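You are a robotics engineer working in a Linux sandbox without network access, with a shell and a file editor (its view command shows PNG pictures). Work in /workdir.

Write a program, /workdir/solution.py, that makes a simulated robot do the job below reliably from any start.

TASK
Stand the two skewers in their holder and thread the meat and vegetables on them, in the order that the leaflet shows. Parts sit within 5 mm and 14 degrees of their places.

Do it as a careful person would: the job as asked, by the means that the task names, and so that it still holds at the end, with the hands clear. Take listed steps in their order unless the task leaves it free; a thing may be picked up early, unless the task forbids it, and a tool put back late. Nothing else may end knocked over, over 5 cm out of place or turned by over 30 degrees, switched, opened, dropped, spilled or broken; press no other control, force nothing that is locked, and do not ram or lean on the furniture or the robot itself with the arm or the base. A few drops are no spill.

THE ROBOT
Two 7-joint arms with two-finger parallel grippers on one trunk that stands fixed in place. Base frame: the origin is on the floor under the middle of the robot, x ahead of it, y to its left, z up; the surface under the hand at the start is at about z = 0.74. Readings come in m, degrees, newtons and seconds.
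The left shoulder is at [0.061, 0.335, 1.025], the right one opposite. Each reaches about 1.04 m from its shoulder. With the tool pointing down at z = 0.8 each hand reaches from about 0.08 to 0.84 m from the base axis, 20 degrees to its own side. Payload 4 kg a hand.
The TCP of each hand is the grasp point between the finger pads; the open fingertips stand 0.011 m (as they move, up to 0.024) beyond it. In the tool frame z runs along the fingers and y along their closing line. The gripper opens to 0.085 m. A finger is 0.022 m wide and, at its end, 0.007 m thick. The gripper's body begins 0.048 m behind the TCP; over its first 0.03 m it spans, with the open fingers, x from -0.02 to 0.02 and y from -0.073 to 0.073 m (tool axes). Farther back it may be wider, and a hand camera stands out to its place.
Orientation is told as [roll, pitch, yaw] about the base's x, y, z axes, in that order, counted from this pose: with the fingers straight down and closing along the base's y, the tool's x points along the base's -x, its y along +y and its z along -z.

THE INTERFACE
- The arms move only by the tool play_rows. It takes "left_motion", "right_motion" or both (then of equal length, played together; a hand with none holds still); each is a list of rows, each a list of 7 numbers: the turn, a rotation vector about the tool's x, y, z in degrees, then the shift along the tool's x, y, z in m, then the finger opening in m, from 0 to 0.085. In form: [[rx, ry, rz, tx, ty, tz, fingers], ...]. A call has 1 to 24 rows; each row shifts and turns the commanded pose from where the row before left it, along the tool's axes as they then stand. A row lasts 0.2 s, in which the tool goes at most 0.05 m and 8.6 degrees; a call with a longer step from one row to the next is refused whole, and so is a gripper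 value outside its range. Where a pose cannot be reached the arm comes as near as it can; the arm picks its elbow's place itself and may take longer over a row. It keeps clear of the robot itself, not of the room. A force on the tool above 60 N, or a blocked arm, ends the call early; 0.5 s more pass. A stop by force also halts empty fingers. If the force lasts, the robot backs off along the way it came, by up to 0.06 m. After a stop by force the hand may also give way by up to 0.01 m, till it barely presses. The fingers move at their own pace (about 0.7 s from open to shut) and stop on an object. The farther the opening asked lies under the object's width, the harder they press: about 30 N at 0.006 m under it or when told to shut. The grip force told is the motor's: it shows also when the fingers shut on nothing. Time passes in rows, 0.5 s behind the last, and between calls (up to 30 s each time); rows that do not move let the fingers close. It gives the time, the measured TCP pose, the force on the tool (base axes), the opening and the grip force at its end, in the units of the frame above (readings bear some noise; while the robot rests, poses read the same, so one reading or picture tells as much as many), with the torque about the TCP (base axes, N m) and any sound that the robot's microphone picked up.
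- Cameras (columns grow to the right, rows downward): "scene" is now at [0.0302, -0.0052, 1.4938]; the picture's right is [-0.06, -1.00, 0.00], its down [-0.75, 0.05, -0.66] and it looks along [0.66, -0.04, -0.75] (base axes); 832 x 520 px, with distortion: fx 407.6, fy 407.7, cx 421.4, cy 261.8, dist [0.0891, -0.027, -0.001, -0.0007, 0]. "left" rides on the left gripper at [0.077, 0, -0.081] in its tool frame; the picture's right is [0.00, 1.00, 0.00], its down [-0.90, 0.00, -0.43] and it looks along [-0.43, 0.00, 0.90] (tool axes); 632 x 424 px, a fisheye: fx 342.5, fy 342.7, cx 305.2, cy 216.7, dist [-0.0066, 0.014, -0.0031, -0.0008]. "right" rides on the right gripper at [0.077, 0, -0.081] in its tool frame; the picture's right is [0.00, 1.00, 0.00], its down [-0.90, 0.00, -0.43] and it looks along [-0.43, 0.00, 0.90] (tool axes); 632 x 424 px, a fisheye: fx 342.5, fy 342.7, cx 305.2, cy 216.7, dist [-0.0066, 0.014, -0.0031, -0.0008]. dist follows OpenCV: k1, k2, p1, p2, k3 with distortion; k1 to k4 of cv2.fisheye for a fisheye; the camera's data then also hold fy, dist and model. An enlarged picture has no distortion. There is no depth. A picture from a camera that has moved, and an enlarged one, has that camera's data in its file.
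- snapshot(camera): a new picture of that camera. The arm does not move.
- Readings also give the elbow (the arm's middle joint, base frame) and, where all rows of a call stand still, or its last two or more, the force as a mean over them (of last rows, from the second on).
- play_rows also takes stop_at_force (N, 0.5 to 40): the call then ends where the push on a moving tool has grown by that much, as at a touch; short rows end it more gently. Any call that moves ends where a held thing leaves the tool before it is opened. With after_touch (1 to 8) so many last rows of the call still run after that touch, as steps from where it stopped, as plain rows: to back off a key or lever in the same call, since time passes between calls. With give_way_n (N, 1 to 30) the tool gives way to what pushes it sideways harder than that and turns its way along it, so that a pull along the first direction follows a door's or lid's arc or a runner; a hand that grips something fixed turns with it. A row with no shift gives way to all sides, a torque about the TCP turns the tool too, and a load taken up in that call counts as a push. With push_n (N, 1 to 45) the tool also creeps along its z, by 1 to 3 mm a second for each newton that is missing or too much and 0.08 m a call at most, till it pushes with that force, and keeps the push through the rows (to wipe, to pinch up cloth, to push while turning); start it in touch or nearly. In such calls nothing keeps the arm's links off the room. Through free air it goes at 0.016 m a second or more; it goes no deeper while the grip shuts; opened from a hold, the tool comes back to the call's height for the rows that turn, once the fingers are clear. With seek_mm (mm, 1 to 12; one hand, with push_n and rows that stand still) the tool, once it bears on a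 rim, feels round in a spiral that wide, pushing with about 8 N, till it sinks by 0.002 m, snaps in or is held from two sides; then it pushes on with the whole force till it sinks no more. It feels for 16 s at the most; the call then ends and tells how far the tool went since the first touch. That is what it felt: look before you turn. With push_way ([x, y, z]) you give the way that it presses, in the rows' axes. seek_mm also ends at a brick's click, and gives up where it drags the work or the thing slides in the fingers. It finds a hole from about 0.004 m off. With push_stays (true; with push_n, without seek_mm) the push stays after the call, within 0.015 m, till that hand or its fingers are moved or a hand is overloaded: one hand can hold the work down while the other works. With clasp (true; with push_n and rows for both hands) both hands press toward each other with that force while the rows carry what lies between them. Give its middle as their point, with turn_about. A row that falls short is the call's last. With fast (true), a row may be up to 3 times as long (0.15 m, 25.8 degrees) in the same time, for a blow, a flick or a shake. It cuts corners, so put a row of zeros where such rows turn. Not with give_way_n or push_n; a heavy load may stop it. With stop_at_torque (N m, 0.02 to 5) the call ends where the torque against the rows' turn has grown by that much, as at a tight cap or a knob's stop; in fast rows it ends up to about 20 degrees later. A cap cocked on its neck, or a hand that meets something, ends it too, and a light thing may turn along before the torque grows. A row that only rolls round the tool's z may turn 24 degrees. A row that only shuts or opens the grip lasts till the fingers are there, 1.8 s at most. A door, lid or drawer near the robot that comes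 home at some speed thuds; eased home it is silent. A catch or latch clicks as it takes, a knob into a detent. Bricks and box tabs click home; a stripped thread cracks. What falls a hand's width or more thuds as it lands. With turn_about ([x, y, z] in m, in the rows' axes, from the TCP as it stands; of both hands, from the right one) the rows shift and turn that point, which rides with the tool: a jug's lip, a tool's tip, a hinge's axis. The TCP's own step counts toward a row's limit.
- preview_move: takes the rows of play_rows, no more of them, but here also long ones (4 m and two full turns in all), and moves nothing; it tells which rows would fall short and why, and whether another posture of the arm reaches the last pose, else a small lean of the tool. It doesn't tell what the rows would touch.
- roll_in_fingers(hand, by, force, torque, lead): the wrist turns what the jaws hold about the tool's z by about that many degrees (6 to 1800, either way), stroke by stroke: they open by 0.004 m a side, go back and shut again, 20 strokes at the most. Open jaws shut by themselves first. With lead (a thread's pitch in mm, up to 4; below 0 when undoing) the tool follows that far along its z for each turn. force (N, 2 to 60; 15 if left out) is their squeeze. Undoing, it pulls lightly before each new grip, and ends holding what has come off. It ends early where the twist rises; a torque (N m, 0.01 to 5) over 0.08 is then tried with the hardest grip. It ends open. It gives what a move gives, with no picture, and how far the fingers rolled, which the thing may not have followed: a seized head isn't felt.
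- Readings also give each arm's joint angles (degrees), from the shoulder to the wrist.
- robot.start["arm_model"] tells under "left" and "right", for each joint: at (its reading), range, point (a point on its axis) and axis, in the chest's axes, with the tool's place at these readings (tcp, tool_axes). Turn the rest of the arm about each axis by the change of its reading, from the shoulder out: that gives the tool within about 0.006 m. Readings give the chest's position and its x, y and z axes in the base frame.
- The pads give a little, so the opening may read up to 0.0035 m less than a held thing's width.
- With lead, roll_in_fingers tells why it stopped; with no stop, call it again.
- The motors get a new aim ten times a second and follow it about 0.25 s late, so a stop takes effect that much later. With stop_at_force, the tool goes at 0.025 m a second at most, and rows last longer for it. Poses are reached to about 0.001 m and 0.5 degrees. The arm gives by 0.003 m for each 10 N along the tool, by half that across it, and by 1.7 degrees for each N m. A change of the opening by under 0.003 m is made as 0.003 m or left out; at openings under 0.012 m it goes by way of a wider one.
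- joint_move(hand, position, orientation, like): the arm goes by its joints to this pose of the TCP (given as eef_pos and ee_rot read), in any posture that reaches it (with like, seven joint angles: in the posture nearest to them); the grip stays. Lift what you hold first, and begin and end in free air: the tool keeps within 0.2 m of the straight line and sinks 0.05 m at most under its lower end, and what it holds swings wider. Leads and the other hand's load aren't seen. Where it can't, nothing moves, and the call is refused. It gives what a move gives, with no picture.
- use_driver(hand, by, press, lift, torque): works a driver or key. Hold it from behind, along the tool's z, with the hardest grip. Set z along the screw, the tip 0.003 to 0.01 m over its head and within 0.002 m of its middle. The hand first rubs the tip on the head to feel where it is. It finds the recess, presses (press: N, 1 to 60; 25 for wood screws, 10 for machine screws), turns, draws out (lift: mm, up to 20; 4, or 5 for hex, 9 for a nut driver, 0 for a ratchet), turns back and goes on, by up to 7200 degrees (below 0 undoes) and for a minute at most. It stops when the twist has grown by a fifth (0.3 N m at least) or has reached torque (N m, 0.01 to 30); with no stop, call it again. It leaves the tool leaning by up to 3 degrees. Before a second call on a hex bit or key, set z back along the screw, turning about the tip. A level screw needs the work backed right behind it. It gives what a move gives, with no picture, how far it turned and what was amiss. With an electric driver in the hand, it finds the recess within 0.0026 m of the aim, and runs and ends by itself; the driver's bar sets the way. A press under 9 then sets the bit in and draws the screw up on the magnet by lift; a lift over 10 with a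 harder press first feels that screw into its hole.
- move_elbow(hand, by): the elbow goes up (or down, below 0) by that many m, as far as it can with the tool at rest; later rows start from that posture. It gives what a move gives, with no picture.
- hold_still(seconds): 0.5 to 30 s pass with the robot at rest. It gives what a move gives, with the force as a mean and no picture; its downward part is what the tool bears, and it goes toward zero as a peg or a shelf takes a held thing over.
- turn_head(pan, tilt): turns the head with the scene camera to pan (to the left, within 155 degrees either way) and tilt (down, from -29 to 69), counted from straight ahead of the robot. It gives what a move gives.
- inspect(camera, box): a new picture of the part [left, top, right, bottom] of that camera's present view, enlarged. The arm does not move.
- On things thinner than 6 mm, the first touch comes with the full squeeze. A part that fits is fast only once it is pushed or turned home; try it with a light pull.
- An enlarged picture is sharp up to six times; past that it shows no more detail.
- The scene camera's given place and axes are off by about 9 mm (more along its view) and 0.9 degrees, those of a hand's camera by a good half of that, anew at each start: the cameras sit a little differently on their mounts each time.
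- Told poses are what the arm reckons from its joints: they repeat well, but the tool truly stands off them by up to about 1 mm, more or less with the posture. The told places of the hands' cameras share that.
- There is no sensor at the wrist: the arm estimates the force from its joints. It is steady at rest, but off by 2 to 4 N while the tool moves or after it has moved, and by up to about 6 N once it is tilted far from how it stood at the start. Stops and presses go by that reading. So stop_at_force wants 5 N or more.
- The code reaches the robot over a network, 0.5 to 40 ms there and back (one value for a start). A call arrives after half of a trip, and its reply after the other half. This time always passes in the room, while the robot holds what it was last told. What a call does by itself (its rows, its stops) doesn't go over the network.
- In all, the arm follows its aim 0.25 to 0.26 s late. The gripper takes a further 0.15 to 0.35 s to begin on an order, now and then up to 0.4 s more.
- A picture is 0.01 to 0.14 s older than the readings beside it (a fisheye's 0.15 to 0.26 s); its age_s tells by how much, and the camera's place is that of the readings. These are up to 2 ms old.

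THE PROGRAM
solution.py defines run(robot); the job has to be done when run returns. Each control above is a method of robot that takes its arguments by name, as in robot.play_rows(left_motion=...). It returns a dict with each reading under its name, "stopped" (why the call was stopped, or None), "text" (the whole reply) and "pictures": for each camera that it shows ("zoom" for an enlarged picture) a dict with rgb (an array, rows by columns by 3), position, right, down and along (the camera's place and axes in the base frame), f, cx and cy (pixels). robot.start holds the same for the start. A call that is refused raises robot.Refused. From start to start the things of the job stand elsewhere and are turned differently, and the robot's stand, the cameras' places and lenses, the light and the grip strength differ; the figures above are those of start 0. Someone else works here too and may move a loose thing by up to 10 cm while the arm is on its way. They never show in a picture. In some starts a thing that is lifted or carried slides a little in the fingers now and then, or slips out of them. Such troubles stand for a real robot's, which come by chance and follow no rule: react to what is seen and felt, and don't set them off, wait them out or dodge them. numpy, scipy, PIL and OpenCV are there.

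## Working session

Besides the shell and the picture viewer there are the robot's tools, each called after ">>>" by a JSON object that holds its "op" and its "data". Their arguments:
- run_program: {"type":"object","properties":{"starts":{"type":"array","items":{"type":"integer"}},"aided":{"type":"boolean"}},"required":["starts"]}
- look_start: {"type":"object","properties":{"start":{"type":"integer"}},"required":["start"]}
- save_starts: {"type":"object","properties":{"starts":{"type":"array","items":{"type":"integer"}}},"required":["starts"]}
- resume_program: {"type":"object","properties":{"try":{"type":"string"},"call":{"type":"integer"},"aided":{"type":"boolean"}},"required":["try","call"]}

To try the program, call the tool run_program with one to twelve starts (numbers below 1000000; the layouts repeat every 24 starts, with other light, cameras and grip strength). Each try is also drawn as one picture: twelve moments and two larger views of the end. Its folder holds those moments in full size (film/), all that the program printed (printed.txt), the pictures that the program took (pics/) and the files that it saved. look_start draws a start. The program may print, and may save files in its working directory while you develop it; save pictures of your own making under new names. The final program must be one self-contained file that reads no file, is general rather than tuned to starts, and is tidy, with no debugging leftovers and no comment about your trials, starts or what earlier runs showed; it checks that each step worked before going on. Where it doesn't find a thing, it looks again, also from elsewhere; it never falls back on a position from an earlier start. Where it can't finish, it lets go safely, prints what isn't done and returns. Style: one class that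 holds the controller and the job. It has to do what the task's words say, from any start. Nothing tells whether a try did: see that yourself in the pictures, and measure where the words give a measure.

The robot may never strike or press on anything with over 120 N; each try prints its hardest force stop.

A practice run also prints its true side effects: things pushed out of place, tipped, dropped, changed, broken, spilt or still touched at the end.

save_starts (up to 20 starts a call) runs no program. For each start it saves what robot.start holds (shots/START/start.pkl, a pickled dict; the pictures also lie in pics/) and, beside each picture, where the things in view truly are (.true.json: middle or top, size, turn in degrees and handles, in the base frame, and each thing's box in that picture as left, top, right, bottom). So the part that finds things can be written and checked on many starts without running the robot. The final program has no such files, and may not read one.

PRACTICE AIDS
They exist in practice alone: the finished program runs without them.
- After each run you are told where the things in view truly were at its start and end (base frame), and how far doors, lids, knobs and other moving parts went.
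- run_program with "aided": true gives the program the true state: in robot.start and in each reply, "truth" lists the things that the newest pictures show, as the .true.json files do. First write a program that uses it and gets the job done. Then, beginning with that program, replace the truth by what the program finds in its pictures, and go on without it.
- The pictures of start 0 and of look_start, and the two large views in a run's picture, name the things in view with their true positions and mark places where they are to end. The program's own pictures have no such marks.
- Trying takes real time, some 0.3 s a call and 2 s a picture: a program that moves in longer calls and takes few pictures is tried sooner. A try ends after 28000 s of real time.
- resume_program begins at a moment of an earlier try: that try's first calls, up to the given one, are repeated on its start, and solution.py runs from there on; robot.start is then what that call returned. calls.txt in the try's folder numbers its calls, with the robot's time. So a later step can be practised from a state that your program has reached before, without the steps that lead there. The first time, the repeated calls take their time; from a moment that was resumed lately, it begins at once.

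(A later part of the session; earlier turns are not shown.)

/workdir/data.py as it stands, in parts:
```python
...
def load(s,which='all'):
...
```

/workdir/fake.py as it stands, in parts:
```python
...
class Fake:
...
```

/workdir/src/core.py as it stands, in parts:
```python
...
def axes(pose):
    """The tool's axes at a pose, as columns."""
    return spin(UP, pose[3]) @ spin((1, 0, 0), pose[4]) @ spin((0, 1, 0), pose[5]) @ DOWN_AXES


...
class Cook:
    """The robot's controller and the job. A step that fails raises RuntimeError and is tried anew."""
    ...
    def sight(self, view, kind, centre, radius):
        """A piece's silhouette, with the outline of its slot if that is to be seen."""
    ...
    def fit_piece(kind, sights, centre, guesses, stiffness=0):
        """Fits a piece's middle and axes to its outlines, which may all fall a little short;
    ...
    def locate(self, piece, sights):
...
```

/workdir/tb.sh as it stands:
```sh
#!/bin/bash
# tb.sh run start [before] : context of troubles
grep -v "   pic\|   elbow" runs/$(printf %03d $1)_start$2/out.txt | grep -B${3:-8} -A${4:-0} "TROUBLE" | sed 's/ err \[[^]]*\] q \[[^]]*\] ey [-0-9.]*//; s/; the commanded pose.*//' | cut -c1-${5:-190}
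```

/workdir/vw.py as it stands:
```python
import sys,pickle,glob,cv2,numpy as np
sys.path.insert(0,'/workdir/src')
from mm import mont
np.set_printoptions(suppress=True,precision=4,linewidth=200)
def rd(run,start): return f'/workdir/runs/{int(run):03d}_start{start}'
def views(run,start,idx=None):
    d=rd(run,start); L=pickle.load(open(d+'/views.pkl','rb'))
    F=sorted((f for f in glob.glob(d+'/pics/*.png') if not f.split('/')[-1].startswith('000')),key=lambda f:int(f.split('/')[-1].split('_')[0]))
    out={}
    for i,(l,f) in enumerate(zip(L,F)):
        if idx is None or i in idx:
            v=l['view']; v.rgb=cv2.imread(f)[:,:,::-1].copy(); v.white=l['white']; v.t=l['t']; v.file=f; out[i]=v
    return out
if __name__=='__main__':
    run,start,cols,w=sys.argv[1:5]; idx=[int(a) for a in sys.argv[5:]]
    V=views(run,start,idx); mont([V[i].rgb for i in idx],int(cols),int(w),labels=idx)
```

>>> {"op": "run_program", "data": {"starts": [49,50,51,53,54,55,56,57,58,59,60,61], "aided": true}}

```text
start 49: the program ran to its end; ended at 1412 s after 903 calls; force stops 0; side effects: none; picture: runs/036_start49/film.png
truly, at the start (base frame, m): beech-handled skewer middle [0.556, -0.053, 0.759], turned 180.0 degrees; beech-handled skewer middle [0.604, -0.053, 0.759], turned -180.0 degrees; lamb cube middle [0.666, -0.036, 0.757], turned -9.0 degrees; onion chunk middle [0.504, -0.185, 0.749], turned 142.0 degrees; lamb cube middle [0.75, 0.182, 0.766], turned 56.0 degrees; pepper chunk middle [0.598, -0.254, 0.755], turned -84.0 degrees; lamb cube middle [0.694, 0.245, 0.766], turned 115.0 degrees; chicken cube middle [0.685, 0.392, 0.754], turned -2.0 degrees; pepper chunk middle [0.775, -0.341, 0.762], turned -165.0 degrees; chicken cube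 middle [0.815, 0.091, 0.754], turned 75.0 degrees; small tomato middle [0.757, -0.095, 0.76], turned -167.0 degrees; chicken cube middle [0.628, 0.103, 0.758], turned 91.0 degrees; white prep board middle [0.685, 0.24, 0.746], turned -90.0 degrees
truly, at the end (base frame, m): beech-handled skewer middle [0.72, -0.11, 0.853], turned -90.0 degrees; beech-handled skewer middle [0.72, 0.01, 0.853], turned -90.0 degrees; lamb cube middle [0.72, 0.01, 0.822], turned -93.0 degrees; onion chunk middle [0.72, 0.01, 0.845], turned 87.0 degrees; lamb cube middle [0.72, 0.01, 0.916], turned 87.0 degrees; pepper chunk middle [0.72, -0.111, 0.845], turned -92.0 degrees; lamb cube middle [0.72, 0.01, 0.868], turned 88.0 degrees; chicken cube middle [0.72, -0.111, 0.924], turned -95.0 degrees; pepper chunk middle [0.72, 0.01, 0.892], turned -91.0 degrees; chicken cube middle [0.72, -0.11, 0.821], turned 87.0 degrees; small tomato middle [0.719, -0.11, 0.896], turned 90.0 degrees; chicken cube middle [0.72, -0.11, 0.868], turned -90.0 degrees; blue prep board middle [0.661, -0.38, 0.746], turned -83.0 degrees; white prep board middle [0.685, 0.24, 0.746], turned -90.0 degrees
t 1412 real 1879 pics 217 standing 2 threaded [5, 5] ['417 the chicken has slid in the fingers', '857 what the right hand carried slipped out', '1121 what the right hand carried slipped out', '1139 the tomato has moved', '1155 the tomato has moved']

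start 50: the program ran to its end; ended at 1068 s after 721 calls; force stops 0; side effects: none; picture: runs/036_start50/film.png
truly, at the start (base frame, m): beech-handled skewer middle [0.556, -0.153, 0.759], turned 180.0 degrees; beech-handled skewer middle [0.604, -0.153, 0.759], turned -180.0 degrees; lamb cube middle [0.519, 0.167, 0.754], turned 25.0 degrees; onion chunk middle [0.619, -0.534, 0.761], turned -165.0 degrees; lamb cube middle [0.682, -0.026, 0.757], turned -92.0 degrees; pepper chunk middle [0.603, -0.396, 0.762], turned -64.0 degrees; lamb cube middle [0.503, -0.005, 0.754], turned 173.0 degrees; chicken cube middle [0.691, -0.113, 0.76], turned 157.0 degrees; pepper chunk middle [0.554, -0.562, 0.755], turned -133.0 degrees; chicken cube middle [0.835, 0.114, 0.754], turned 163.0 degrees; small tomato middle [0.659, -0.253, 0.754], turned -167.0 degrees; chicken cube middle [0.61, 0.071, 0.765], turned 107.0 degrees; blue prep board middle [0.637, -0.434, 0.746], turned -93.0 degrees; white prep board middle [0.691, 0.138, 0.746], turned -90.0 degrees
truly, at the end (base frame, m): beech-handled skewer middle [0.72, -0.21, 0.853], turned -90.0 degrees; beech-handled skewer middle [0.72, -0.09, 0.853], turned -91.0 degrees; lamb cube middle [0.72, -0.091, 0.916], turned -95.0 degrees; onion chunk middle [0.72, -0.09, 0.845], turned -91.0 degrees; lamb cube middle [0.72, -0.091, 0.822], turned -91.0 degrees; pepper chunk middle [0.719, -0.211, 0.845], turned 89.0 degrees; lamb cube middle [0.72, -0.09, 0.868], turned -92.0 degrees; chicken cube middle [0.72, -0.21, 0.821], turned -92.0 degrees; pepper chunk middle [0.72, -0.091, 0.892], turned -92.0 degrees; chicken cube middle [0.72, -0.21, 0.924], turned 89.0 degrees; small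 tomato middle [0.719, -0.21, 0.896], turned 90.0 degrees; chicken cube middle [0.72, -0.21, 0.868], turned 89.0 degrees; white prep board middle [0.691, 0.138, 0.746], turned -90.0 degrees; blue prep board middle [0.637, -0.434, 0.746], turned -93.0 degrees
t 1068 real 1524 pics 189 standing 2 threaded [5, 5] ['580 the pepper has slid in the fingers']

start 51: the program ran to its end; ended at 1197 s after 767 calls; force stops 0; side effects: none; picture: runs/036_start51/film.png
truly, at the start (base frame, m): beech-handled skewer middle [0.556, -0.103, 0.759], turned 180.0 degrees; beech-handled skewer middle [0.604, -0.103, 0.759], turned -180.0 degrees; lamb cube middle [0.838, 0.275, 0.754], turned 53.0 degrees; onion chunk middle [0.661, -0.305, 0.761], turned -88.0 degrees; lamb cube middle [0.818, -0.052, 0.754], turned 86.0 degrees; pepper chunk middle [0.704, -0.458, 0.762], turned 28.0 degrees; lamb cube middle [0.664, 0.317, 0.766], turned 71.0 degrees; chicken cube middle [0.721, 0.256, 0.765], turned -58.0 degrees; pepper chunk middle [0.757, -0.259, 0.762], turned 92.0 degrees; chicken cube middle [0.742, 0.344, 0.754], turned -63.0 degrees; small tomato middle [0.574, -0.407, 0.766], turned -158.0 degrees; chicken cube middle [0.542, 0.259, 0.765], turned -52.0 degrees; white prep board middle [0.645, 0.214, 0.746], turned -96.0 degrees; blue prep board middle [0.693, -0.358, 0.746], turned -84.0 degrees
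truly, at the end (base frame, m): beech-handled skewer middle [0.72, -0.16, 0.853], turned -90.0 degrees; beech-handled skewer middle [0.72, -0.04, 0.853], turned -90.0 degrees; lamb cube middle [0.721, -0.041, 0.916], turned 88.0 degrees; onion chunk middle [0.72, -0.04, 0.845], turned -94.0 degrees; lamb cube middle [0.72, -0.041, 0.822], turned 89.0 degrees; pepper chunk middle [0.72, -0.041, 0.892], turned -90.0 degrees; lamb cube middle [0.721, -0.041, 0.868], turned 88.0 degrees; chicken cube middle [0.72, -0.16, 0.821], turned 90.0 degrees; pepper chunk middle [0.72, -0.16, 0.845], turned 90.0 degrees; chicken cube middle [0.72, -0.16, 0.924], turned 87.0 degrees; small tomato middle [0.72, -0.16, 0.896], turned -91.0 degrees; chicken cube middle [0.72, -0.16, 0.868], turned -90.0 degrees; white prep board middle [0.645, 0.214, 0.746], turned -96.0 degrees; blue prep board middle [0.693, -0.358, 0.746], turned -84.0 degrees
t 1197 real 1626 pics 187 standing 2 threaded [5, 5] []

start 53: the program ran to its end; ended at 1071 s after 699 calls; force stops 0; side effects: none; picture: runs/036_start53/film.png
truly, at the start (base frame, m): beech-handled skewer middle [0.556, -0.053, 0.759], turned 180.0 degrees; beech-handled skewer middle [0.604, -0.053, 0.759], turned -180.0 degrees; lamb cube middle [0.774, 0.189, 0.754], turned 174.0 degrees; onion chunk middle [0.738, -0.444, 0.761], turned -122.0 degrees; lamb cube middle [0.651, -0.063, 0.754], turned 68.0 degrees; pepper chunk middle [0.659, -0.49, 0.754], turned -115.0 degrees; lamb cube middle [0.637, 0.142, 0.766], turned -156.0 degrees; chicken cube middle [0.72, 0.309, 0.765], turned -141.0 degrees; pepper chunk middle [0.774, -0.049, 0.752], turned -175.0 degrees; chicken cube middle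 [0.711, 0.406, 0.754], turned 32.0 degrees; small tomato middle [0.663, -0.182, 0.755], turned -7.0 degrees; chicken cube middle [0.718, 0.251, 0.765], turned 154.0 degrees; white prep board middle [0.632, 0.216, 0.746], turned -93.0 degrees; blue prep board middle [0.661, -0.353, 0.746], turned -98.0 degrees
truly, at the end (base frame, m): beech-handled skewer middle [0.72, -0.11, 0.853], turned -91.0 degrees; beech-handled skewer middle [0.72, 0.01, 0.853], turned -90.0 degrees; lamb cube middle [0.72, 0.009, 0.916], turned 88.0 degrees; onion chunk middle [0.719, 0.009, 0.845], turned -92.0 degrees; lamb cube middle [0.72, 0.009, 0.822], turned 90.0 degrees; pepper chunk middle [0.72, 0.01, 0.892], turned 91.0 degrees; lamb cube middle [0.72, 0.009, 0.868], turned 87.0 degrees; chicken cube middle [0.72, -0.11, 0.868], turned -94.0 degrees; pepper chunk middle [0.72, -0.11, 0.845], turned 85.0 degrees; chicken cube middle [0.72, -0.109, 0.924], turned -92.0 degrees; small tomato middle [0.72, -0.11, 0.896], turned -94.0 degrees; chicken cube middle [0.72, -0.109, 0.821], turned 90.0 degrees; blue prep board middle [0.661, -0.353, 0.746], turned -98.0 degrees; white prep board middle [0.632, 0.216, 0.746], turned -93.0 degrees
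t 1071 real 1577 pics 187 standing 2 threaded [5, 5] ['796 what the right hand carried slipped out']

start 54: the program ran to its end; ended at 1051 s after 698 calls; force stops 0; side effects: none; picture: runs/036_start54/film.png
truly, at the start (base frame, m): beech-handled skewer middle [0.556, -0.103, 0.759], turned 180.0 degrees; beech-handled skewer middle [0.604, -0.103, 0.759], turned -180.0 degrees; lamb cube middle [0.516, 0.114, 0.766], turned -150.0 degrees; onion chunk middle [0.692, -0.322, 0.761], turned -13.0 degrees; lamb cube middle [0.714, 0.244, 0.766], turned 108.0 degrees; pepper chunk middle [0.551, -0.41, 0.752], turned -138.0 degrees; lamb cube middle [0.656, 0.195, 0.766], turned 164.0 degrees; chicken cube middle [0.751, -0.064, 0.76], turned -34.0 degrees; pepper chunk middle [0.81, -0.239, 0.75], turned -13.0 degrees; chicken cube middle [0.639, 0.123, 0.765], turned -78.0 degrees; small tomato middle [0.782, -0.544, 0.766], turned 161.0 degrees; chicken cube middle [0.688, -0.075, 0.76], turned 118.0 degrees; white prep board middle [0.636, 0.197, 0.746], turned -92.0 degrees; blue prep board middle [0.691, -0.44, 0.746], turned -94.0 degrees
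truly, at the end (base frame, m): beech-handled skewer middle [0.72, -0.16, 0.853], turned -90.0 degrees; beech-handled skewer middle [0.72, -0.04, 0.853], turned -90.0 degrees; lamb cube middle [0.72, -0.04, 0.868], turned 88.0 degrees; onion chunk middle [0.72, -0.04, 0.845], turned -93.0 degrees; lamb cube middle [0.72, -0.04, 0.916], turned 89.0 degrees; pepper chunk middle [0.72, -0.04, 0.892], turned 87.0 degrees; lamb cube middle [0.72, -0.04, 0.822], turned 89.0 degrees; chicken cube middle [0.72, -0.16, 0.821], turned -91.0 degrees; pepper chunk middle [0.72, -0.16, 0.845], turned -92.0 degrees; chicken cube middle [0.721, -0.16, 0.924], turned 89.0 degrees; small tomato middle [0.72, -0.16, 0.896], turned -90.0 degrees; chicken cube middle [0.72, -0.16, 0.868], turned 88.0 degrees; blue prep board middle [0.691, -0.44, 0.746], turned -94.0 degrees; white prep board middle [0.636, 0.197, 0.746], turned -92.0 degrees
t 1051 real 1535 pics 182 standing 2 threaded [5, 5] ['389 the chicken is not where it was']

start 55: the program ran to its end; ended at 1155 s after 752 calls; force stops 0; side effects: none; picture: runs/036_start55/film.png
truly, at the start (base frame, m): beech-handled skewer middle [0.556, -0.203, 0.759], turned 180.0 degrees; beech-handled skewer middle [0.604, -0.203, 0.759], turned -180.0 degrees; lamb cube middle [0.734, -0.227, 0.76], turned 24.0 degrees; onion chunk middle [0.661, -0.224, 0.749], turned -92.0 degrees; lamb cube middle [0.766, -0.063, 0.754], turned -80.0 degrees; pepper chunk middle [0.535, -0.547, 0.762], turned 77.0 degrees; lamb cube middle [0.583, -0.052, 0.754], turned 90.0 degrees; chicken cube middle [0.774, -0.166, 0.756], turned -131.0 degrees; pepper chunk middle [0.571, -0.606, 0.762], turned 86.0 degrees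; chicken cube middle [0.605, 0.24, 0.757], turned 5.0 degrees; small tomato middle [0.814, -0.645, 0.756], turned -42.0 degrees; chicken cube middle [0.824, 0.197, 0.758], turned -8.0 degrees; white prep board middle [0.69, 0.111, 0.746], turned -84.0 degrees; blue prep board middle [0.657, -0.519, 0.746], turned -99.0 degrees
truly, at the end (base frame, m): beech-handled skewer middle [0.72, -0.26, 0.853], turned -90.0 degrees; beech-handled skewer middle [0.72, -0.14, 0.853], turned -89.0 degrees; lamb cube middle [0.72, -0.14, 0.868], turned 88.0 degrees; onion chunk middle [0.72, -0.141, 0.845], turned -91.0 degrees; lamb cube middle [0.72, -0.141, 0.822], turned -93.0 degrees; pepper chunk middle [0.72, -0.261, 0.845], turned 89.0 degrees; lamb cube middle [0.72, -0.14, 0.916], turned 87.0 degrees; chicken cube middle [0.72, -0.26, 0.821], turned 88.0 degrees; pepper chunk middle [0.72, -0.141, 0.892], turned 89.0 degrees; chicken cube middle [0.72, -0.26, 0.924], turned -91.0 degrees; small tomato middle [0.719, -0.26, 0.896], turned 90.0 degrees; chicken cube middle [0.719, -0.26, 0.868], turned -91.0 degrees; blue prep board middle [0.657, -0.519, 0.746], turned -99.0 degrees; white prep board middle [0.69, 0.111, 0.746], turned -84.0 degrees
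t 1155 real 1586 pics 193 standing 2 threaded [5, 5] ['151 the lamb is not where it was']

start 56: the program ran to its end; ended at 1043 s after 682 calls; force stops 0; side effects: none; picture: runs/036_start56/film.png
truly, at the start (base frame, m): beech-handled skewer middle [0.556, -0.103, 0.759], turned 180.0 degrees; beech-handled skewer middle [0.604, -0.103, 0.759], turned -180.0 degrees; lamb cube middle [0.695, 0.266, 0.766], turned 129.0 degrees; onion chunk middle [0.774, -0.048, 0.751], turned 101.0 degrees; lamb cube middle [0.801, 0.06, 0.766], turned 178.0 degrees; pepper chunk middle [0.66, -0.274, 0.762], turned 59.0 degrees; lamb cube middle [0.658, 0.023, 0.754], turned 178.0 degrees; chicken cube middle [0.729, 0.349, 0.754], turned -87.0 degrees; pepper chunk middle [0.622, -0.505, 0.762], turned -26.0 degrees; chicken cube middle [0.589, 0.084, 0.765], turned 14.0 degrees; small tomato middle [0.753, -0.463, 0.766], turned -77.0 degrees; chicken cube middle [0.625, 0.269, 0.765], turned -164.0 degrees; white prep board middle [0.696, 0.174, 0.746], turned -90.0 degrees; blue prep board middle [0.658, -0.39, 0.746], turned -83.0 degrees
truly, at the end (base frame, m): beech-handled skewer middle [0.72, -0.16, 0.853], turned -90.0 degrees; beech-handled skewer middle [0.72, -0.04, 0.853], turned -90.0 degrees; lamb cube middle [0.72, -0.04, 0.868], turned 88.0 degrees; onion chunk middle [0.72, -0.04, 0.845], turned 88.0 degrees; lamb cube middle [0.72, -0.041, 0.916], turned 88.0 degrees; pepper chunk middle [0.719, -0.161, 0.845], turned 90.0 degrees; lamb cube middle [0.72, -0.04, 0.822], turned -90.0 degrees; chicken cube middle [0.72, -0.16, 0.924], turned -91.0 degrees; pepper chunk middle [0.72, -0.041, 0.892], turned 90.0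 degrees; chicken cube middle [0.72, -0.16, 0.821], turned 88.0 degrees; small tomato middle [0.72, -0.16, 0.896], turned -91.0 degrees; chicken cube middle [0.72, -0.16, 0.868], turned -91.0 degrees; blue prep board middle [0.658, -0.39, 0.746], turned -83.0 degrees; white prep board middle [0.696, 0.174, 0.746], turned -90.0 degrees
t 1043 real 1450 pics 167 standing 2 threaded [5, 5] []

start 57: the program ran to its end; ended at 1319 s after 816 calls; force stops 0; side effects: none; picture: runs/036_start57/film.png
truly, at the start (base frame, m): beech-handled skewer middle [0.556, -0.053, 0.759], turned 180.0 degrees; beech-handled skewer middle [0.604, -0.053, 0.759], turned -180.0 degrees; lamb cube middle [0.75, -0.089, 0.76], turned -25.0 degrees; onion chunk middle [0.692, -0.269, 0.761], turned -10.0 degrees; lamb cube middle [0.715, 0.304, 0.766], turned 102.0 degrees; pepper chunk middle [0.59, -0.427, 0.762], turned -20.0 degrees; lamb cube middle [0.644, 0.354, 0.766], turned 60.0 degrees; chicken cube middle [0.725, 0.078, 0.756], turned -54.0 degrees; pepper chunk middle [0.508, -0.12, 0.75], turned -11.0 degrees; chicken cube middle [0.788, 0.323, 0.765], turned 8.0 degrees; small tomato middle [0.707, -0.516, 0.755], turned 161.0 degrees; chicken cube middle [0.559, 0.391, 0.758], turned -111.0 degrees; blue prep board middle [0.684, -0.375, 0.746], turned -97.0 degrees; white prep board middle [0.676, 0.275, 0.746], turned -77.0 degrees
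truly, at the end (base frame, m): beech-handled skewer middle [0.72, -0.11, 0.853], turned -89.0 degrees; beech-handled skewer middle [0.72, 0.01, 0.853], turned -90.0 degrees; lamb cube middle [0.72, 0.009, 0.822], turned -92.0 degrees; onion chunk middle [0.72, 0.009, 0.845], turned -91.0 degrees; lamb cube middle [0.72, 0.009, 0.868], turned 87.0 degrees; pepper chunk middle [0.72, -0.11, 0.845], turned 89.0 degrees; lamb cube middle [0.72, 0.01, 0.916], turned 88.0 degrees; chicken cube middle [0.72, -0.11, 0.821], turned 90.0 degrees; pepper chunk middle [0.72, 0.009, 0.892], turned -90.0 degrees; chicken cube middle [0.72, -0.11, 0.868], turned -91.0 degrees; small tomato middle [0.72, -0.11, 0.896], turned -90.0 degrees; chicken cube middle [0.72, -0.11, 0.924], turned -92.0 degrees; blue prep board middle [0.684, -0.375, 0.746], turned -97.0 degrees; white prep board middle [0.676, 0.275, 0.746], turned -77.0 degrees
t 1319 real 1718 pics 187 standing 2 threaded [5, 5] []

start 58: the program ran to its end; ended at 1413 s after 875 calls; force stops 0; side effects: none; picture: runs/036_start58/film.png
truly, at the start (base frame, m): beech-handled skewer middle [0.556, -0.103, 0.759], turned 180.0 degrees; beech-handled skewer middle [0.604, -0.103, 0.759], turned -180.0 degrees; lamb cube middle [0.755, -0.16, 0.76], turned 108.0 degrees; onion chunk middle [0.651, -0.397, 0.761], turned -147.0 degrees; lamb cube middle [0.578, 0.348, 0.754], turned -63.0 degrees; pepper chunk middle [0.589, -0.494, 0.762], turned -165.0 degrees; lamb cube middle [0.674, 0.315, 0.766], turned 151.0 degrees; chicken cube middle [0.523, 0.13, 0.757], turned 179.0 degrees; pepper chunk middle [0.671, -0.146, 0.753], turned -27.0 degrees; chicken cube middle [0.768, 0.016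, 0.757], turned -24.0 degrees; small tomato middle [0.684, -0.226, 0.755], turned -56.0 degrees; chicken cube middle [0.733, -0.092, 0.76], turned 107.0 degrees; white prep board middle [0.655, 0.217, 0.746], turned -82.0 degrees; blue prep board middle [0.664, -0.417, 0.746], turned -83.0 degrees
truly, at the end (base frame, m): beech-handled skewer middle [0.72, -0.16, 0.853], turned -90.0 degrees; beech-handled skewer middle [0.72, -0.04, 0.853], turned -91.0 degrees; lamb cube middle [0.72, -0.04, 0.822], turned 89.0 degrees; onion chunk middle [0.72, -0.041, 0.845], turned -92.0 degrees; lamb cube middle [0.72, -0.041, 0.916], turned 89.0 degrees; pepper chunk middle [0.72, -0.04, 0.892], turned 90.0 degrees; lamb cube middle [0.719, -0.041, 0.868], turned 90.0 degrees; chicken cube middle [0.72, -0.16, 0.924], turned 88.0 degrees; pepper chunk middle [0.72, -0.161, 0.845], turned 89.0 degrees; chicken cube middle [0.72, -0.16, 0.821], turned -91.0 degrees; small tomato middle [0.72, -0.16, 0.896], turned -91.0 degrees; chicken cube middle [0.72, -0.161, 0.868], turned 90.0 degrees; white prep board middle [0.655, 0.217, 0.746], turned -82.0 degrees; blue prep board middle [0.664, -0.417, 0.746], turned -83.0 degrees
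t 1413 real 1880 pics 192 standing 2 threaded [5, 5] []

start 59: the program ran to its end; ended at 1285 s after 835 calls; force stops 0; side effects: none; picture: runs/036_start59/film.png
truly, at the start (base frame, m): beech-handled skewer middle [0.556, -0.103, 0.759], turned 180.0 degrees; beech-handled skewer middle [0.604, -0.103, 0.759], turned -180.0 degrees; lamb cube middle [0.559, 0.137, 0.766], turned 79.0 degrees; onion chunk middle [0.645, -0.338, 0.761], turned -94.0 degrees; lamb cube middle [0.502, 0.121, 0.759], turned -143.0 degrees; pepper chunk middle [0.53, -0.378, 0.75], turned 147.0 degrees; lamb cube middle [0.705, 0.285, 0.766], turned 70.0 degrees; chicken cube middle [0.783, -0.049, 0.754], turned -107.0 degrees; pepper chunk middle [0.777, -0.171, 0.75], turned 146.0 degrees; chicken cube middle [0.779, 0.281, 0.765], turned 175.0 degrees; small tomato middle [0.67, -0.491, 0.766], turned -170.0 degrees; chicken cube middle [0.62, 0.194, 0.765], turned -48.0 degrees; white prep board middle [0.661, 0.226, 0.746], turned -102.0 degrees
truly, at the end (base frame, m): beech-handled skewer middle [0.72, -0.16, 0.853], turned -90.0 degrees; beech-handled skewer middle [0.72, -0.04, 0.853], turned -90.0 degrees; lamb cube middle [0.72, -0.04, 0.822], turned 89.0 degrees; onion chunk middle [0.719, -0.04, 0.845], turned -91.0 degrees; lamb cube middle [0.719, -0.041, 0.868], turned -92.0 degrees; pepper chunk middle [0.72, -0.04, 0.892], turned 90.0 degrees; lamb cube middle [0.72, -0.041, 0.916], turned 88.0 degrees; chicken cube middle [0.72, -0.16, 0.821], turned -91.0 degrees; pepper chunk middle [0.72, -0.159, 0.845], turned 90.0 degrees; chicken cube middle [0.72, -0.159, 0.924], turned 92.0 degrees; small tomato middle [0.719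, -0.159, 0.896], turned -90.0 degrees; chicken cube middle [0.72, -0.161, 0.868], turned -89.0 degrees; white prep board middle [0.661, 0.226, 0.746], turned -102.0 degrees; blue prep board middle [0.688, -0.373, 0.746], turned -91.0 degrees
t 1285 real 1702 pics 197 standing 2 threaded [5, 5] ['413 the chicken is not where it was']

start 60: the program ran to its end; ended at 976 s after 653 calls; force stops 0; side effects: none; picture: runs/036_start60/film.png
truly, at the start (base frame, m): beech-handled skewer middle [0.556, -0.103, 0.759], turned 180.0 degrees; beech-handled skewer middle [0.604, -0.103, 0.759], turned -180.0 degrees; lamb cube middle [0.701, -0.07, 0.76], turned 120.0 degrees; onion chunk middle [0.647, -0.372, 0.761], turned -51.0 degrees; lamb cube middle [0.646, 0.287, 0.766], turned 173.0 degrees; pepper chunk middle [0.585, -0.373, 0.762], turned 39.0 degrees; lamb cube middle [0.766, 0.336, 0.766], turned -48.0 degrees; chicken cube middle [0.749, 0.142, 0.765], turned 69.0 degrees; pepper chunk middle [0.648, -0.483, 0.762], turned 108.0 degrees; chicken cube middle [0.507, 0.06, 0.754], turned 4.0 degrees; small tomato middle [0.672, -0.228, 0.755], turned -47.0 degrees; chicken cube middle [0.78, 0.271, 0.765], turned -75.0 degrees; white prep board middle [0.658, 0.232, 0.746], turned -87.0 degrees
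truly, at the end (base frame, m): beech-handled skewer middle [0.72, -0.16, 0.853], turned -90.0 degrees; beech-handled skewer middle [0.72, -0.04, 0.853], turned -90.0 degrees; lamb cube middle [0.72, -0.04, 0.822], turned 89.0 degrees; onion chunk middle [0.72, -0.04, 0.845], turned 89.0 degrees; lamb cube middle [0.72, -0.04, 0.868], turned 88.0 degrees; pepper chunk middle [0.72, -0.16, 0.845], turned 90.0 degrees; lamb cube middle [0.72, -0.04, 0.916], turned -92.0 degrees; chicken cube middle [0.719, -0.159, 0.868], turned 88.0 degrees; pepper chunk middle [0.719, -0.04, 0.892], turned -89.0 degrees; chicken cube middle [0.719, -0.159, 0.821], turned 89.0 degrees; small tomato middle [0.72, -0.16, 0.896], turned -90.0 degrees; chicken cube middle [0.72, -0.159, 0.924], turned -90.0 degrees; white prep board middle [0.658, 0.232, 0.746], turned -87.0 degrees; blue prep board middle [0.678, -0.377, 0.746], turned -97.0 degrees
t 976 real 1407 pics 177 standing 2 threaded [5, 5] []

start 61: the program ran to its end; ended at 1204 s after 749 calls; force stops 0; side effects: none; picture: runs/036_start61/film.png
truly, at the start (base frame, m): beech-handled skewer middle [0.556, -0.103, 0.759], turned 180.0 degrees; beech-handled skewer middle [0.604, -0.103, 0.759], turned -180.0 degrees; lamb cube middle [0.788, 0.05, 0.758], turned -152.0 degrees; onion chunk middle [0.519, -0.288, 0.749], turned 168.0 degrees; lamb cube middle [0.764, 0.121, 0.766], turned -11.0 degrees; pepper chunk middle [0.758, -0.482, 0.762], turned 139.0 degrees; lamb cube middle [0.694, 0.089, 0.766], turned 46.0 degrees; chicken cube middle [0.53, 0.213, 0.754], turned -148.0 degrees; pepper chunk middle [0.611, -0.257, 0.752], turned 28.0 degrees; chicken cube middle [0.732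, -0.128, 0.76], turned 116.0 degrees; small tomato middle [0.753, -0.397, 0.766], turned -51.0 degrees; chicken cube middle [0.843, 0.259, 0.754], turned 139.0 degrees; blue prep board middle [0.672, -0.391, 0.746], turned -87.0 degrees; white prep board middle [0.685, 0.19, 0.746], turned -90.0 degrees
truly, at the end (base frame, m): beech-handled skewer middle [0.72, -0.16, 0.853], turned -90.0 degrees; beech-handled skewer middle [0.72, -0.04, 0.853], turned -90.0 degrees; lamb cube middle [0.72, -0.04, 0.822], turned -90.0 degrees; onion chunk middle [0.72, -0.04, 0.845], turned 88.0 degrees; lamb cube middle [0.72, -0.04, 0.916], turned -94.0 degrees; pepper chunk middle [0.72, -0.041, 0.892], turned 90.0 degrees; lamb cube middle [0.72, -0.04, 0.868], turned -94.0 degrees; chicken cube middle [0.72, -0.16, 0.868], turned -93.0 degrees; pepper chunk middle [0.72, -0.161, 0.845], turned -92.0 degrees; chicken cube middle [0.72, -0.16, 0.821], turned -90.0 degrees; small tomato middle [0.72, -0.16, 0.896], turned -91.0 degrees; chicken cube middle [0.72, -0.16, 0.924], turned 88.0 degrees; blue prep board middle [0.672, -0.391, 0.746], turned -87.0 degrees; white prep board middle [0.685, 0.19, 0.746], turned -90.0 degrees
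t 1204 real 1640 pics 172 standing 2 threaded [5, 5] []
```

View /workdir/runs/036_start49/film.png

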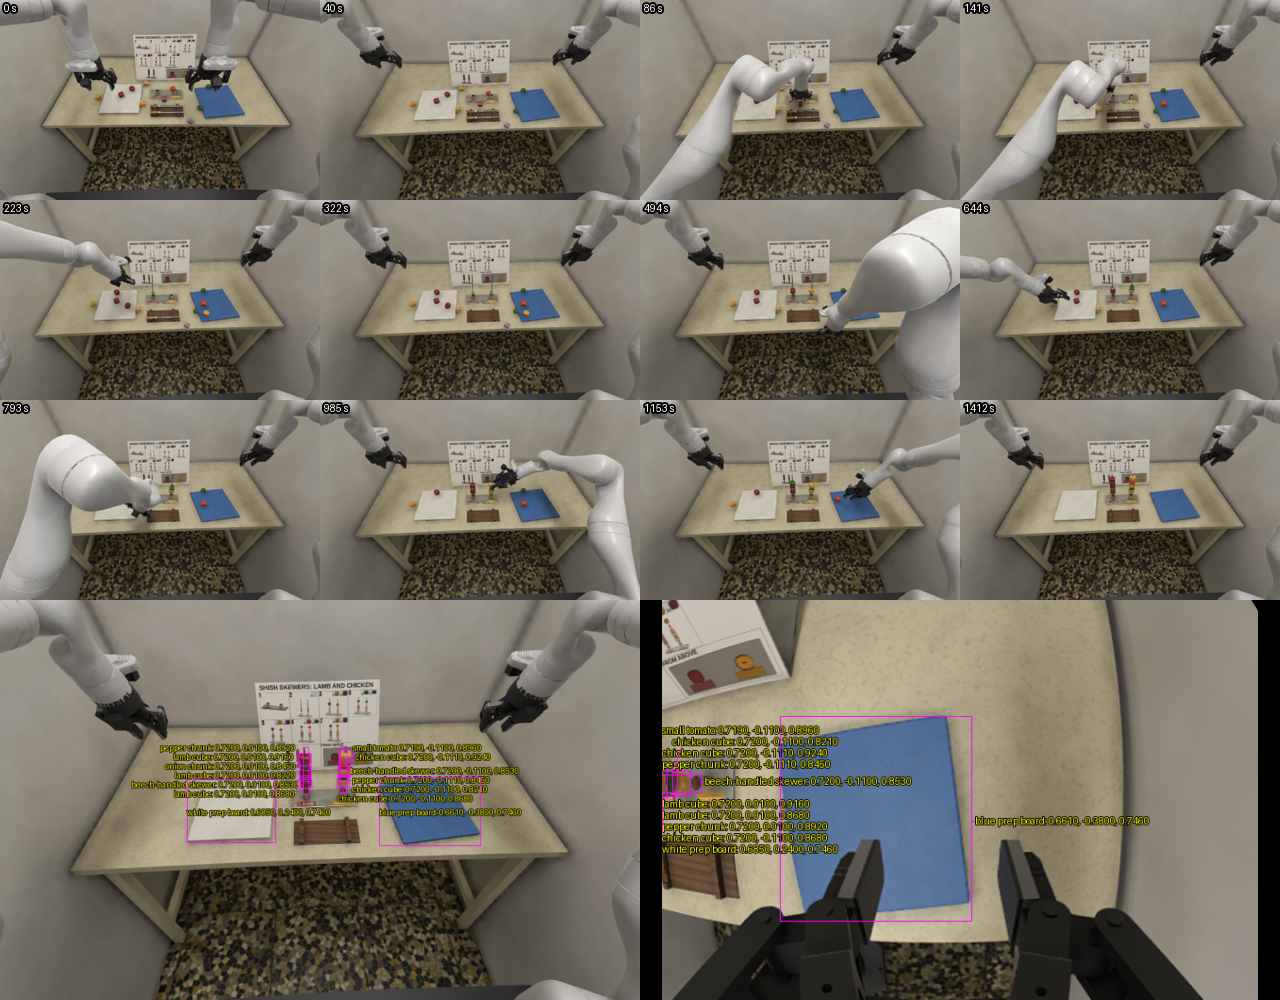

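```bash
cd /workdir; cut -c1-130 v/o0.txt; cut -c1-160 v/o1.txt; for s in 49 50 51 53 54 55 56 57 58 59 60 61; do echo $s $(grep -c STOP runs/036_start$s/out.txt) $(grep -c thud runs/036_start$s/out.txt) $(grep -c leant runs/036_start$s/out.txt); done
```

```text
      1 0 y0 -0.1 t 913 real 32 moves 13 jm 5 hits [] wall 0.597 strays 7
      1 1 y0 -0.05 t 779 real 31 moves 9 jm 6 hits [] wall 0.573 strays 2
      1 2 y0 -0.15 t 805 real 26 moves 10 jm 4 hits [] wall 0.595 strays 1
      1 3 y0 -0.1 t 790 real 24 moves 9 jm 7 hits [] wall 0.578 strays 2
      1 4 y0 -0.1 t 721 real 18 moves 7 jm 6 hits [] wall 0.592 strays 2
      1 5 y0 -0.05 t 777 real 35 moves 9 jm 5 hits [] wall 0.590 strays 0
      1 6 y0 -0.1 t 764 real 26 moves 8 jm 6 hits [] wall 0.566 strays 1
      1 7 y0 -0.2 t 758 real 28 moves 9 jm 5 hits [] wall 0.585 strays 3
      1 8 y0 -0.1 t 695 real 22 moves 6 jm 4 hits [] wall 0.590 strays 2
      1 9 y0 -0.05 t 763 real 30 moves 7 jm 6 hits [] wall 0.582 strays 2
      1 10 y0 -0.1 t 834 real 38 moves 10 jm 7 hits [] wall 0.595 strays 2
      1 11 y0 -0.1 t 744 real 77 moves 7 jm 5 hits [] wall 0.571 strays 4
      1 12 y0 -0.1 t 790 real 81 moves 8 jm 7 hits [] wall 0.597 strays 0
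      1 13 y0 -0.1 t 727 real 39 moves 6 jm 5 hits [] wall 0.595 strays 0
      1 14 y0 -0.1 t 811 real 43 moves 9 jm 6 hits [] wall 0.593 strays 0
      1 15 y0 -0.05 t 783 real 33 moves 7 jm 8 hits [] wall 0.572 strays 3
      1 16 y0 -0.1 t 748 real 35 moves 7 jm 6 hits [] wall 0.595 strays 1
      1 17 y0 -0.2 t 787 real 29 moves 8 jm 4 hits [] wall 0.588 strays 4
      1 18 y0 -0.05 t 770 real 29 moves 7 jm 6 hits [] wall 0.568 strays 1
      1 19 y0 -0.1 t 848 real 40 moves 11 jm 7 hits [] wall 0.584 strays 1
      1 20 y0 -0.1 t 749 real 28 moves 7 jm 7 hits [] wall 0.579 strays 0
      1 21 y0 -0.1 t 841 real 40 moves 10 jm 5 hits [] wall 0.584 strays 1
      1 22 y0 -0.1 t 813 real 32 moves 10 jm 5 hits [] wall 0.578 strays 2
      1 23 y0 -0.1 t 826 real 27 moves 10 jm 6 hits [] wall 0.584 strays 3
      1 o4 y0 -0.1 t 721 real 19 moves 7 jm 6 hits [] wall 0.592 strays 2
      1 o17 y0 -0.2 t 787 real 26 moves 8 jm 4 hits [] wall 0.588 strays 4
      1 s1 y0 -0.05 t 741 real 28 moves 7 jm 5 hits [] wall 0.592 strays 1
      1 s2 y0 -0.15 t 756 real 21 moves 7 jm 5 hits [] wall 0.590 strays 0
      1 s3 y0 -0.1 t 730 real 21 moves 6 jm 6 hits [] wall 0.559 strays 1
      1 s4 y0 -0.1 t 795 real 29 moves 10 jm 6 hits [] wall 0.578 strays 1
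      1 s5 y0 -0.05 t 786 real 30 moves 8 jm 7 hits [] wall 0.558 strays 0
      1 s6 y0 -0.1 t 775 real 20 moves 7 jm 7 hits [] wall 0.578 strays 1
      1 s7 y0 -0.2 t 881 real 32 moves 12 jm 5 hits [] wall 0.594 strays 2
      1 s8 y0 -0.1 t 693 real 19 moves 5 jm 7 hits [] wall 0.567 strays 2
      1 late chicken [ 0.102 -0.121  0.754]
      1 b1 y0 -0.05 t 770 real 36 moves 9 jm 6 hits [] wall 0.573 strays 1
      1 late lamb [ 0.064 -0.106  0.754]
      1 b2 y0 -0.15 t 837 real 37 moves 11 jm 4 hits [] wall 0.595 strays 1
      1 late chicken [ 0.014 -0.007  0.759]
     28 there is no way to move the chicken
      1 Not done: not threaded: {'left': (), 'right': ('chicken',)}
      1 b3 y0 -0.1 t 1158 real 118 moves 8 jm 10 hits [] wall 0.584 strays 4
      1 late lamb [0.032 0.137 0.754]
      1 b4 y0 -0.1 t 747 real 25 moves 8 jm 6 hits [] wall 0.592 strays 2
49 6 2 0
50 2 0 0
51 2 0 0
53 2 1 0
54 2 0 0
55 2 0 0
56 3 0 0
57 1 0 0
58 3 0 0
59 3 0 0
60 4 0 0
61 3 0 0
```

```bash
cd /workdir; awk 'length>120{print FILENAME":"NR": "length": "$0}' src/core.py; python -m pyflakes src/core.py 2>&1 | head; python - <<'E'
import ast,re
src=open('src/core.py').read(); t=ast.parse(src)
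names=set()
for n in ast.walk(t):
    if isinstance(n,ast.FunctionDef): names.add(n.name)
for n in t.body:
    if isinstance(n,ast.Assign):
        for x in ast.walk(n.targets[0]):
            if isinstance(x,ast.Name): names.add(x.id)
for n in ast.walk(t):
    if isinstance(n,ast.Attribute) and isinstance(n.ctx,ast.Store): names.add(n.attr)
print([n for n in sorted(names) if len(re.findall(r'\b'+n+r'\b',src))<2])
# unused locals
for f in ast.walk(t):
    if isinstance(f,ast.FunctionDef):
        st={x.id for x in ast.walk(f) if isinstance(x,ast.Name) and isinstance(x.ctx,ast.Store)}|{a.arg for a in f.args.args}
        ld={x.id for x in ast.walk(f) if isinstance(x,ast.Name) and isinstance(x.ctx,ast.Load)}
        if st-ld-{'_','self'}: print(f.name,st-ld)
print([f.name for f in ast.walk(t) if isinstance(f,ast.FunctionDef) and not ast.get_docstring(f)])
E
for s in 49 50 53 54 55 59; do ./tb.sh 36 $s 5 0 190; done | cut -c1-190
```

```text
src/core.py:796: 121:             self.balance([view for view in views if view.camera == hand], bare & self.holder_area((-.22, -.3), (.1, .3)))
src/core.py:896: 121:             ways = [spin(UP, turn + flip) @ lifted(directions[:, 1], 0) for turn in range(-8, 9, 2) for flip in (0, 180)]
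src/core.py:1302: 123:                 errors.append((np.abs(across @ (centre - place)) / np.linalg.norm(across, axis=1) - HANDLE_RADIUS) / .0007)
src/core.py:1304: 130:                 errors.append((normals @ (centre - place) + HANDLE / 2 * along + HANDLE_RADIUS * np.sqrt(1 - along ** 2)) / .0007)
src/core.py:1575: 124:         corners = [at_height(seen.view.place, ray(seen.view, pixel), mouth[2]) for pixel in cv2.convexHull(seen.slot)[:, 0]]
src/core.py:1724: 121:             if not self.persist(lambda: len(self.threaded[hand]) > layer, self.advance_piece, hand, RECIPE[hand][layer]):
python3.13: No module named pyflakes
['__init__']
ways {'hand', 'self'}
['unit', 'spin', 'bearing', 'angle', 'near_turn', 'make_pose', 'shifted', 'subdivide', 'lattice', 'project', 'at_height', 'lifted', 'chroma', 'classify', 'coloured', 'disc', 'opened', 'closed', 'filled', 'places', 'lookup', 'clearance', 'run', '__init__', 'joints', 'pose', 'off_walls', 'play', 'settle', 'body', 'raise_elbow', 'fingers', 'holding', 'lens', 'mount', 'snapshot', 'classes', 'holder_area', 'table_views', 'stack_top', 'locate', 'hover', 'threading_grasp', 'carried', 'threading_pose', 'run', 'at', 'free', 'twisted', 'misses', 'seen_at', 'look', 'draw', 'misses', 'distance', 'changed', 'misses', 'with_bottom_at']
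   mv 413 r 1 [719.6 -121.1 987.3|270 0 60] g 29.2 9.6 
   mv 414 r 1 [719.6 -121.1 987.3|270 0 60] g 29.2 9.3 
   mv 416 r 1 [719.6 -121.1 987.3|270 0 60] g 29.2 9.9 
   mv 417 r 1 [719.6 -121.1 987.3|270 0 60] g 29.2 9.5 
   slot [7.3 0.1 5.2] change [-1.0 -0.4 -1.7] TRUE [0.72, -0.11, 0.978] err [0.1 -2.8 -0.5] yaw 87.0 tilt 4
TROUBLE the chicken has slid in the fingers
--
   fingers r (0.0259) 0.0292 9.9
   slot [8.7 0.4 7.8] change [-0.1 0.8 -0.1] TRUE [0.609, -0.211, 0.754] err [-1.3 -1.0 -0.5] yaw -136.0 tilt 0
   mv 852 r 1 [599.5 -219.5 808.4|225 -0 60] g 29.2 9.8 
   !! ['heard: thud', 'stopped in row 13 (right hand): the held thing left the tool
   fingers r (0.0259) 0.0256 0.0
TROUBLE what the right hand carried slipped out
--
   fingers r (0.0282) 0.032 14.1
   slot [9.9 0.3 6.5] change [-0.2 0.4 -0.4] TRUE [0.65, -0.313, 0.767] err [-0.7 -1.5 -0.5] yaw 70.0 tilt 1
   mv 1119 r 1 [645.7 -324.4 820.7|251 -0 60] g 31.6 13.0 
   !! ['heard: thud', 'stopped in row 7 (right hand): the held thing left the tool
   fingers r (0.0282) 0.028 0.0
TROUBLE what the right hand carried slipped out
--
1133/1521 > plan_move {kind=tomato centre=[684.7 -283.2 770.3] flat=False tilt=74 yaw=44} right True
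  1523 -> ({hand=right pose=[687.3 -283.9 782.3|144 5 -12] width=0.0358 hold=0.0110 put_tilt=62.0224 cost=1.1413}, [638.5 -308.0 774.1|165 0 62])
1133/1523 > take {kind=tomato centre=[684.7 -283.2 770.3] flat=False tilt=74 yaw=44} {hand=right pose=[687.3 -283.9 782.3|144 5 -12] width=0.0358 hold=0.0110 put_tilt=62.0224 cost=1.1413}
   fingers r (0.0448) 0.0452 0.1
   mv 1139 r 9 [689.6 -280.7 827.1|144 5 -12] g 45.2 0.0 
TROUBLE the tomato has moved
--
1149/1542 > plan_move {kind=tomato centre=[684.6 -283.2 770.1] flat=False tilt=74 yaw=43} right True
  1544 -> ({hand=right pose=[685.9 -285.8 782.4|147 -7 -12] width=0.0361 hold=0.0106 put_tilt=62.2740 cost=2.1592}, [621.7 -319.3 774.0|230 0 62])
1149/1544 > take {kind=tomato centre=[684.6 -283.2 770.1] flat=False tilt=74 yaw=43} {hand=right pose=[685.9 -285.8 782.4|147 -7 -12] width=0.0361 hold=0.0106 put_tilt=62.2740 cost=2.1592}
   fingers r (0.0451) 0.0452 0.1
   mv 1155 r 7 [683.1 -290.1 827.1|147 -7 -12] g 45.2 0.1 
TROUBLE the tomato has moved
   mv 575 r 2 [638.3 -375.4 980.1|202 0 60] g 31.4 15.5 
   mv 576 r 2 [646.5 -360.0 1019.3|209 0 60] g 30.7 14.1 
   mv 579 r 9 [719.8 -221.1 1013.4|270 0 60] g 30.7 14.1 
   mv 580 r 1 [719.8 -221.1 987.4|270 0 60] g 30.7 14.0 
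   slot [1.3 0.4 9.1] change [-0.9 -0.2 -1.6] TRUE [0.72, -0.212, 0.974] err [0.4 -0.4 0.4] yaw 86.0 tilt 1
TROUBLE the pepper has slid in the fingers
787/1127 > put right [650.1 156.2 774.6|265 0 61]
   mv 792 r 6 [663.4 -357.1 856.5|108 5 36] g 31.7 8.5 
   strayed
   !! ['heard: thud', 'stopped in row 16 (right hand): the held thing left the tool
   fingers r (0.0277) 0.0281 0.1
TROUBLE what the right hand carried slipped out
384/530 > thread {kind=chicken centre=[628.5 -260.5 753.5] flat=True tilt=0 yaw=19} {hand=right pose=[618.0 -264.1 763.4|199 0 60] width=0.0304 hold=0.0079}
384/530 > take {kind=chicken centre=[628.5 -260.5 753.5] flat=True tilt=0 yaw=19} {hand=right pose=[618.0 -264.1 763.4|199 0 60] width=0.0304 hold=0.0079}
   fingers r (0.0394) 0.039 0.0
   mv 387 r 2 [567.4 -289.1 821.5|190 -19 29] g 39.0 0.0 
   mv 389 r 6 [618.0 -264.1 808.4|199 0 60] g 39.0 0.1 
TROUBLE the chicken is not where it was
145/241 > plan_move {kind=lamb centre=[765.9 -63.2 754.0] flat=True tilt=0 yaw=99} left True
  243 -> ({hand=left pose=[759.7 -64.2 767.8|189 -0 30] width=0.0340 hold=0.0084 put_tilt=30.0000 cost=0.3750}, [606.8 73.8 781.0|250 0 30])
145/243 > take {kind=lamb centre=[765.9 -63.2 754.0] flat=True tilt=0 yaw=99} {hand=left pose=[759.7 -64.2 767.8|189 -0 30] width=0.0340 hold=0.0084 put_tilt=30.0000 cost=0.3750}
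   fingers l (0.0430) 0.0431 0.1
   mv 151 l 7 [759.7 -64.2 812.8|189 -0 30] g 43.1 0.1 
TROUBLE the lamb is not where it was
   {kind=chicken centre=[749.1 -301.4 765.5] flat=True tilt=0 yaw=71} TRUE [0.75, -0.3, 0.765] err [-0.9 -1.4 0.5] yaw -110.0 tilt 0
408/552 > thread {kind=chicken centre=[749.1 -301.4 765.5] flat=True tilt=0 yaw=71} {hand=right pose=[745.5 -311.9 780.3|251 0 60] width=0.0304 hold=0.0037}
408/552 > take {kind=chicken centre=[749.1 -301.4 765.5] flat=True tilt=0 yaw=71} {hand=right pose=[745.5 -311.9 780.3|251 0 60] width=0.0304 hold=0.0037}
   fingers r (0.0394) 0.0399 0.0
   mv 413 r 12 [745.5 -311.9 825.3|251 0 60] g 39.9 0.0 
TROUBLE the chicken is not where it was
```

```bash
cd /workdir; sed -n '/^1121.* > recover/,/^12[0-9][0-9].* > thread/p' runs/036_start49/out.txt | grep -v "  mv \|fingers\|elbow" | cut -c1-200 | head -60
```

```text
1121/1506 > recover
1121/1506 > survey tomato
   pic 161 scene (518, 832)
   pic 162 scene (518, 832)
   la[776 254] ch[686 391] to[ 691 -285] ()
1125/1512 > examine {kind=tomato centre=[691.1 -284.5 766.5]}
   pic 163 right (632, 632)
   pic 164 right (632, 632)
   {kind=tomato centre=[684.7 -283.2 770.3] flat=False tilt=74 yaw=44} TRUE [0.686, -0.283, 0.768] err [-1.3 -0.2 2.3] yaw 51.0 tilt 73
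1133/1521 > plan_move {kind=tomato centre=[684.7 -283.2 770.3] flat=False tilt=74 yaw=44} right True
  1523 -> ({hand=right pose=[687.3 -283.9 782.3|144 5 -12] width=0.0358 hold=0.0110 put_tilt=62.0224 cost=1.1413}, [638.5 -308.0 774.1|165 0 62])
1133/1523 > take {kind=tomato centre=[684.7 -283.2 770.3] flat=False tilt=74 yaw=44} {hand=right pose=[687.3 -283.9 782.3|144 5 -12] width=0.0358 hold=0.0110 put_tilt=62.0224 cost=1.1413}
   pic 165 right (632, 632)
TROUBLE the tomato has moved
1139/1529 > recover
1139/1529 > survey tomato
   pic 166 scene (518, 832)
   pic 167 scene (518, 832)
   la[776 254] ch[687 391] to[ 691 -284] ()
1141/1534 > examine {kind=tomato centre=[691.3 -284.5 766.5]}
   pic 168 right (632, 632)
   pic 169 right (632, 632)
   {kind=tomato centre=[684.6 -283.2 770.1] flat=False tilt=74 yaw=43} TRUE [0.686, -0.283, 0.768] err [-1.4 -0.2 2.1] yaw 51.0 tilt 73
1149/1542 > plan_move {kind=tomato centre=[684.6 -283.2 770.1] flat=False tilt=74 yaw=43} right True
  1544 -> ({hand=right pose=[685.9 -285.8 782.4|147 -7 -12] width=0.0361 hold=0.0106 put_tilt=62.2740 cost=2.1592}, [621.7 -319.3 774.0|230 0 62])
1149/1544 > take {kind=tomato centre=[684.6 -283.2 770.1] flat=False tilt=74 yaw=43} {hand=right pose=[685.9 -285.8 782.4|147 -7 -12] width=0.0361 hold=0.0106 put_tilt=62.2740 cost=2.1592}
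   pic 170 right (632, 632)
TROUBLE the tomato has moved
1155/1551 > recover
1155/1551 > survey tomato
   pic 171 scene (518, 832)
   pic 172 scene (518, 832)
   la[776 254] ch[687 391] to[ 691 -284] ()
1158/1556 > examine {kind=tomato centre=[691.2 -284.4 766.5]}
   pic 173 right (632, 632)
   pic 174 right (632, 632)
   pic 175 right (632, 632)
   {kind=tomato centre=[684.6 -282.9 769.5] flat=False tilt=76 yaw=51} TRUE [0.686, -0.283, 0.768] err [-1.4 0.1 1.5] yaw 51.0 tilt 73
1167/1568 > plan_move {kind=tomato centre=[684.6 -282.9 769.5] flat=False tilt=76 yaw=51} right True
  1570 -> ({hand=right pose=[684.4 -283.2 781.9|145 -1 0] width=0.0349 hold=0.0110 put_tilt=65.0000 cost=2.0347}, [659.2 -305.2 773.4|150 0 65])
1167/1570 > take {kind=tomato centre=[684.6 -282.9 769.5] flat=False tilt=76 yaw=51} {hand=right pose=[684.4 -283.2 781.9|145 -1 0] width=0.0349 hold=0.0110 put_tilt=65.0000 cost=2.0347}
   pic 176 right (632, 632)
1179/1582 > put right [659.2 -305.2 773.4|150 0 65]
   !! ['stopped in row 1 (right hand): the force on the tool changed by as much as was asked; the commanded pose now l'] F [-0.8, 0.3, -2.6] g 0.032 13.9
1191/1595 > survey tomato
   strayed
   pic 177 scene (518, 832)
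   pic 178 scene (518, 832)
   la[776 254] ch[686 391] to[ 672 -312] ()
1201/1604 > examine {kind=tomato centre=[671.8 -312.0 766.5]}
   pic 179 right (632, 632)
   pic 180 right (632, 632)
   {kind=tomato centre=[667.3 -310.8 766.5] flat=True tilt=0 yaw=43} TRUE [0.669, -0.31, 0.766] err [-1.7 -0.8 0.5] yaw 43.0 tilt 0
1210/1613 > thread {kind=tomato centre=[667.3 -310.8 766.5] flat=True tilt=0 yaw=43} {hand=right pose=[659.4 -318.2 775.3|223 0 60] width=0.0340 hold=0.0088}
```

```bash
cd /workdir; python - <<'E'
from rs import *
st=[pickle.loads(s) for s in pickle.load(open(rd(36,49)+'/states.pkl','rb'))]
f=Fake(49); c=C.Cook(f); d=[s for s in st if s['now']['t']<=1122][-1]; c.whites=d['whites']; c.ground[:]=C.BOARD
from types import SimpleNamespace as NS
for a,b,k in ((163,164,165),(168,169,170)):
    V=views(36,49,[a,b,k]); p=NS(kind='tomato',centre=np.array([.6911,-.2845,.7665]))
    for v in V.values(): v.classes=None
    c.locate(p,[c.sight(V[i],'tomato',p.centre,.031) for i in (a,b)])
    s=c.sight(V[k],'tomato',p.centre,.028); ce,tu=c.fit_piece('tomato',[s],p.centre,[p.axes],1.2)
    print((ce-p.centre)*1e3, tu[:,0]@p.axes[:,0], p.axes[:,2], tu[:,2], s.slot is not None)
E
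```

```text
[ 0.545  0.845 -0.976] 0.9462686543368587 [ 0.789 -0.549  0.274] [ 0.781 -0.558  0.28 ] True
[ 0.546  0.594 -0.636] 0.9125217764608097 [ 0.789 -0.552  0.269] [ 0.778 -0.565  0.275] True
```

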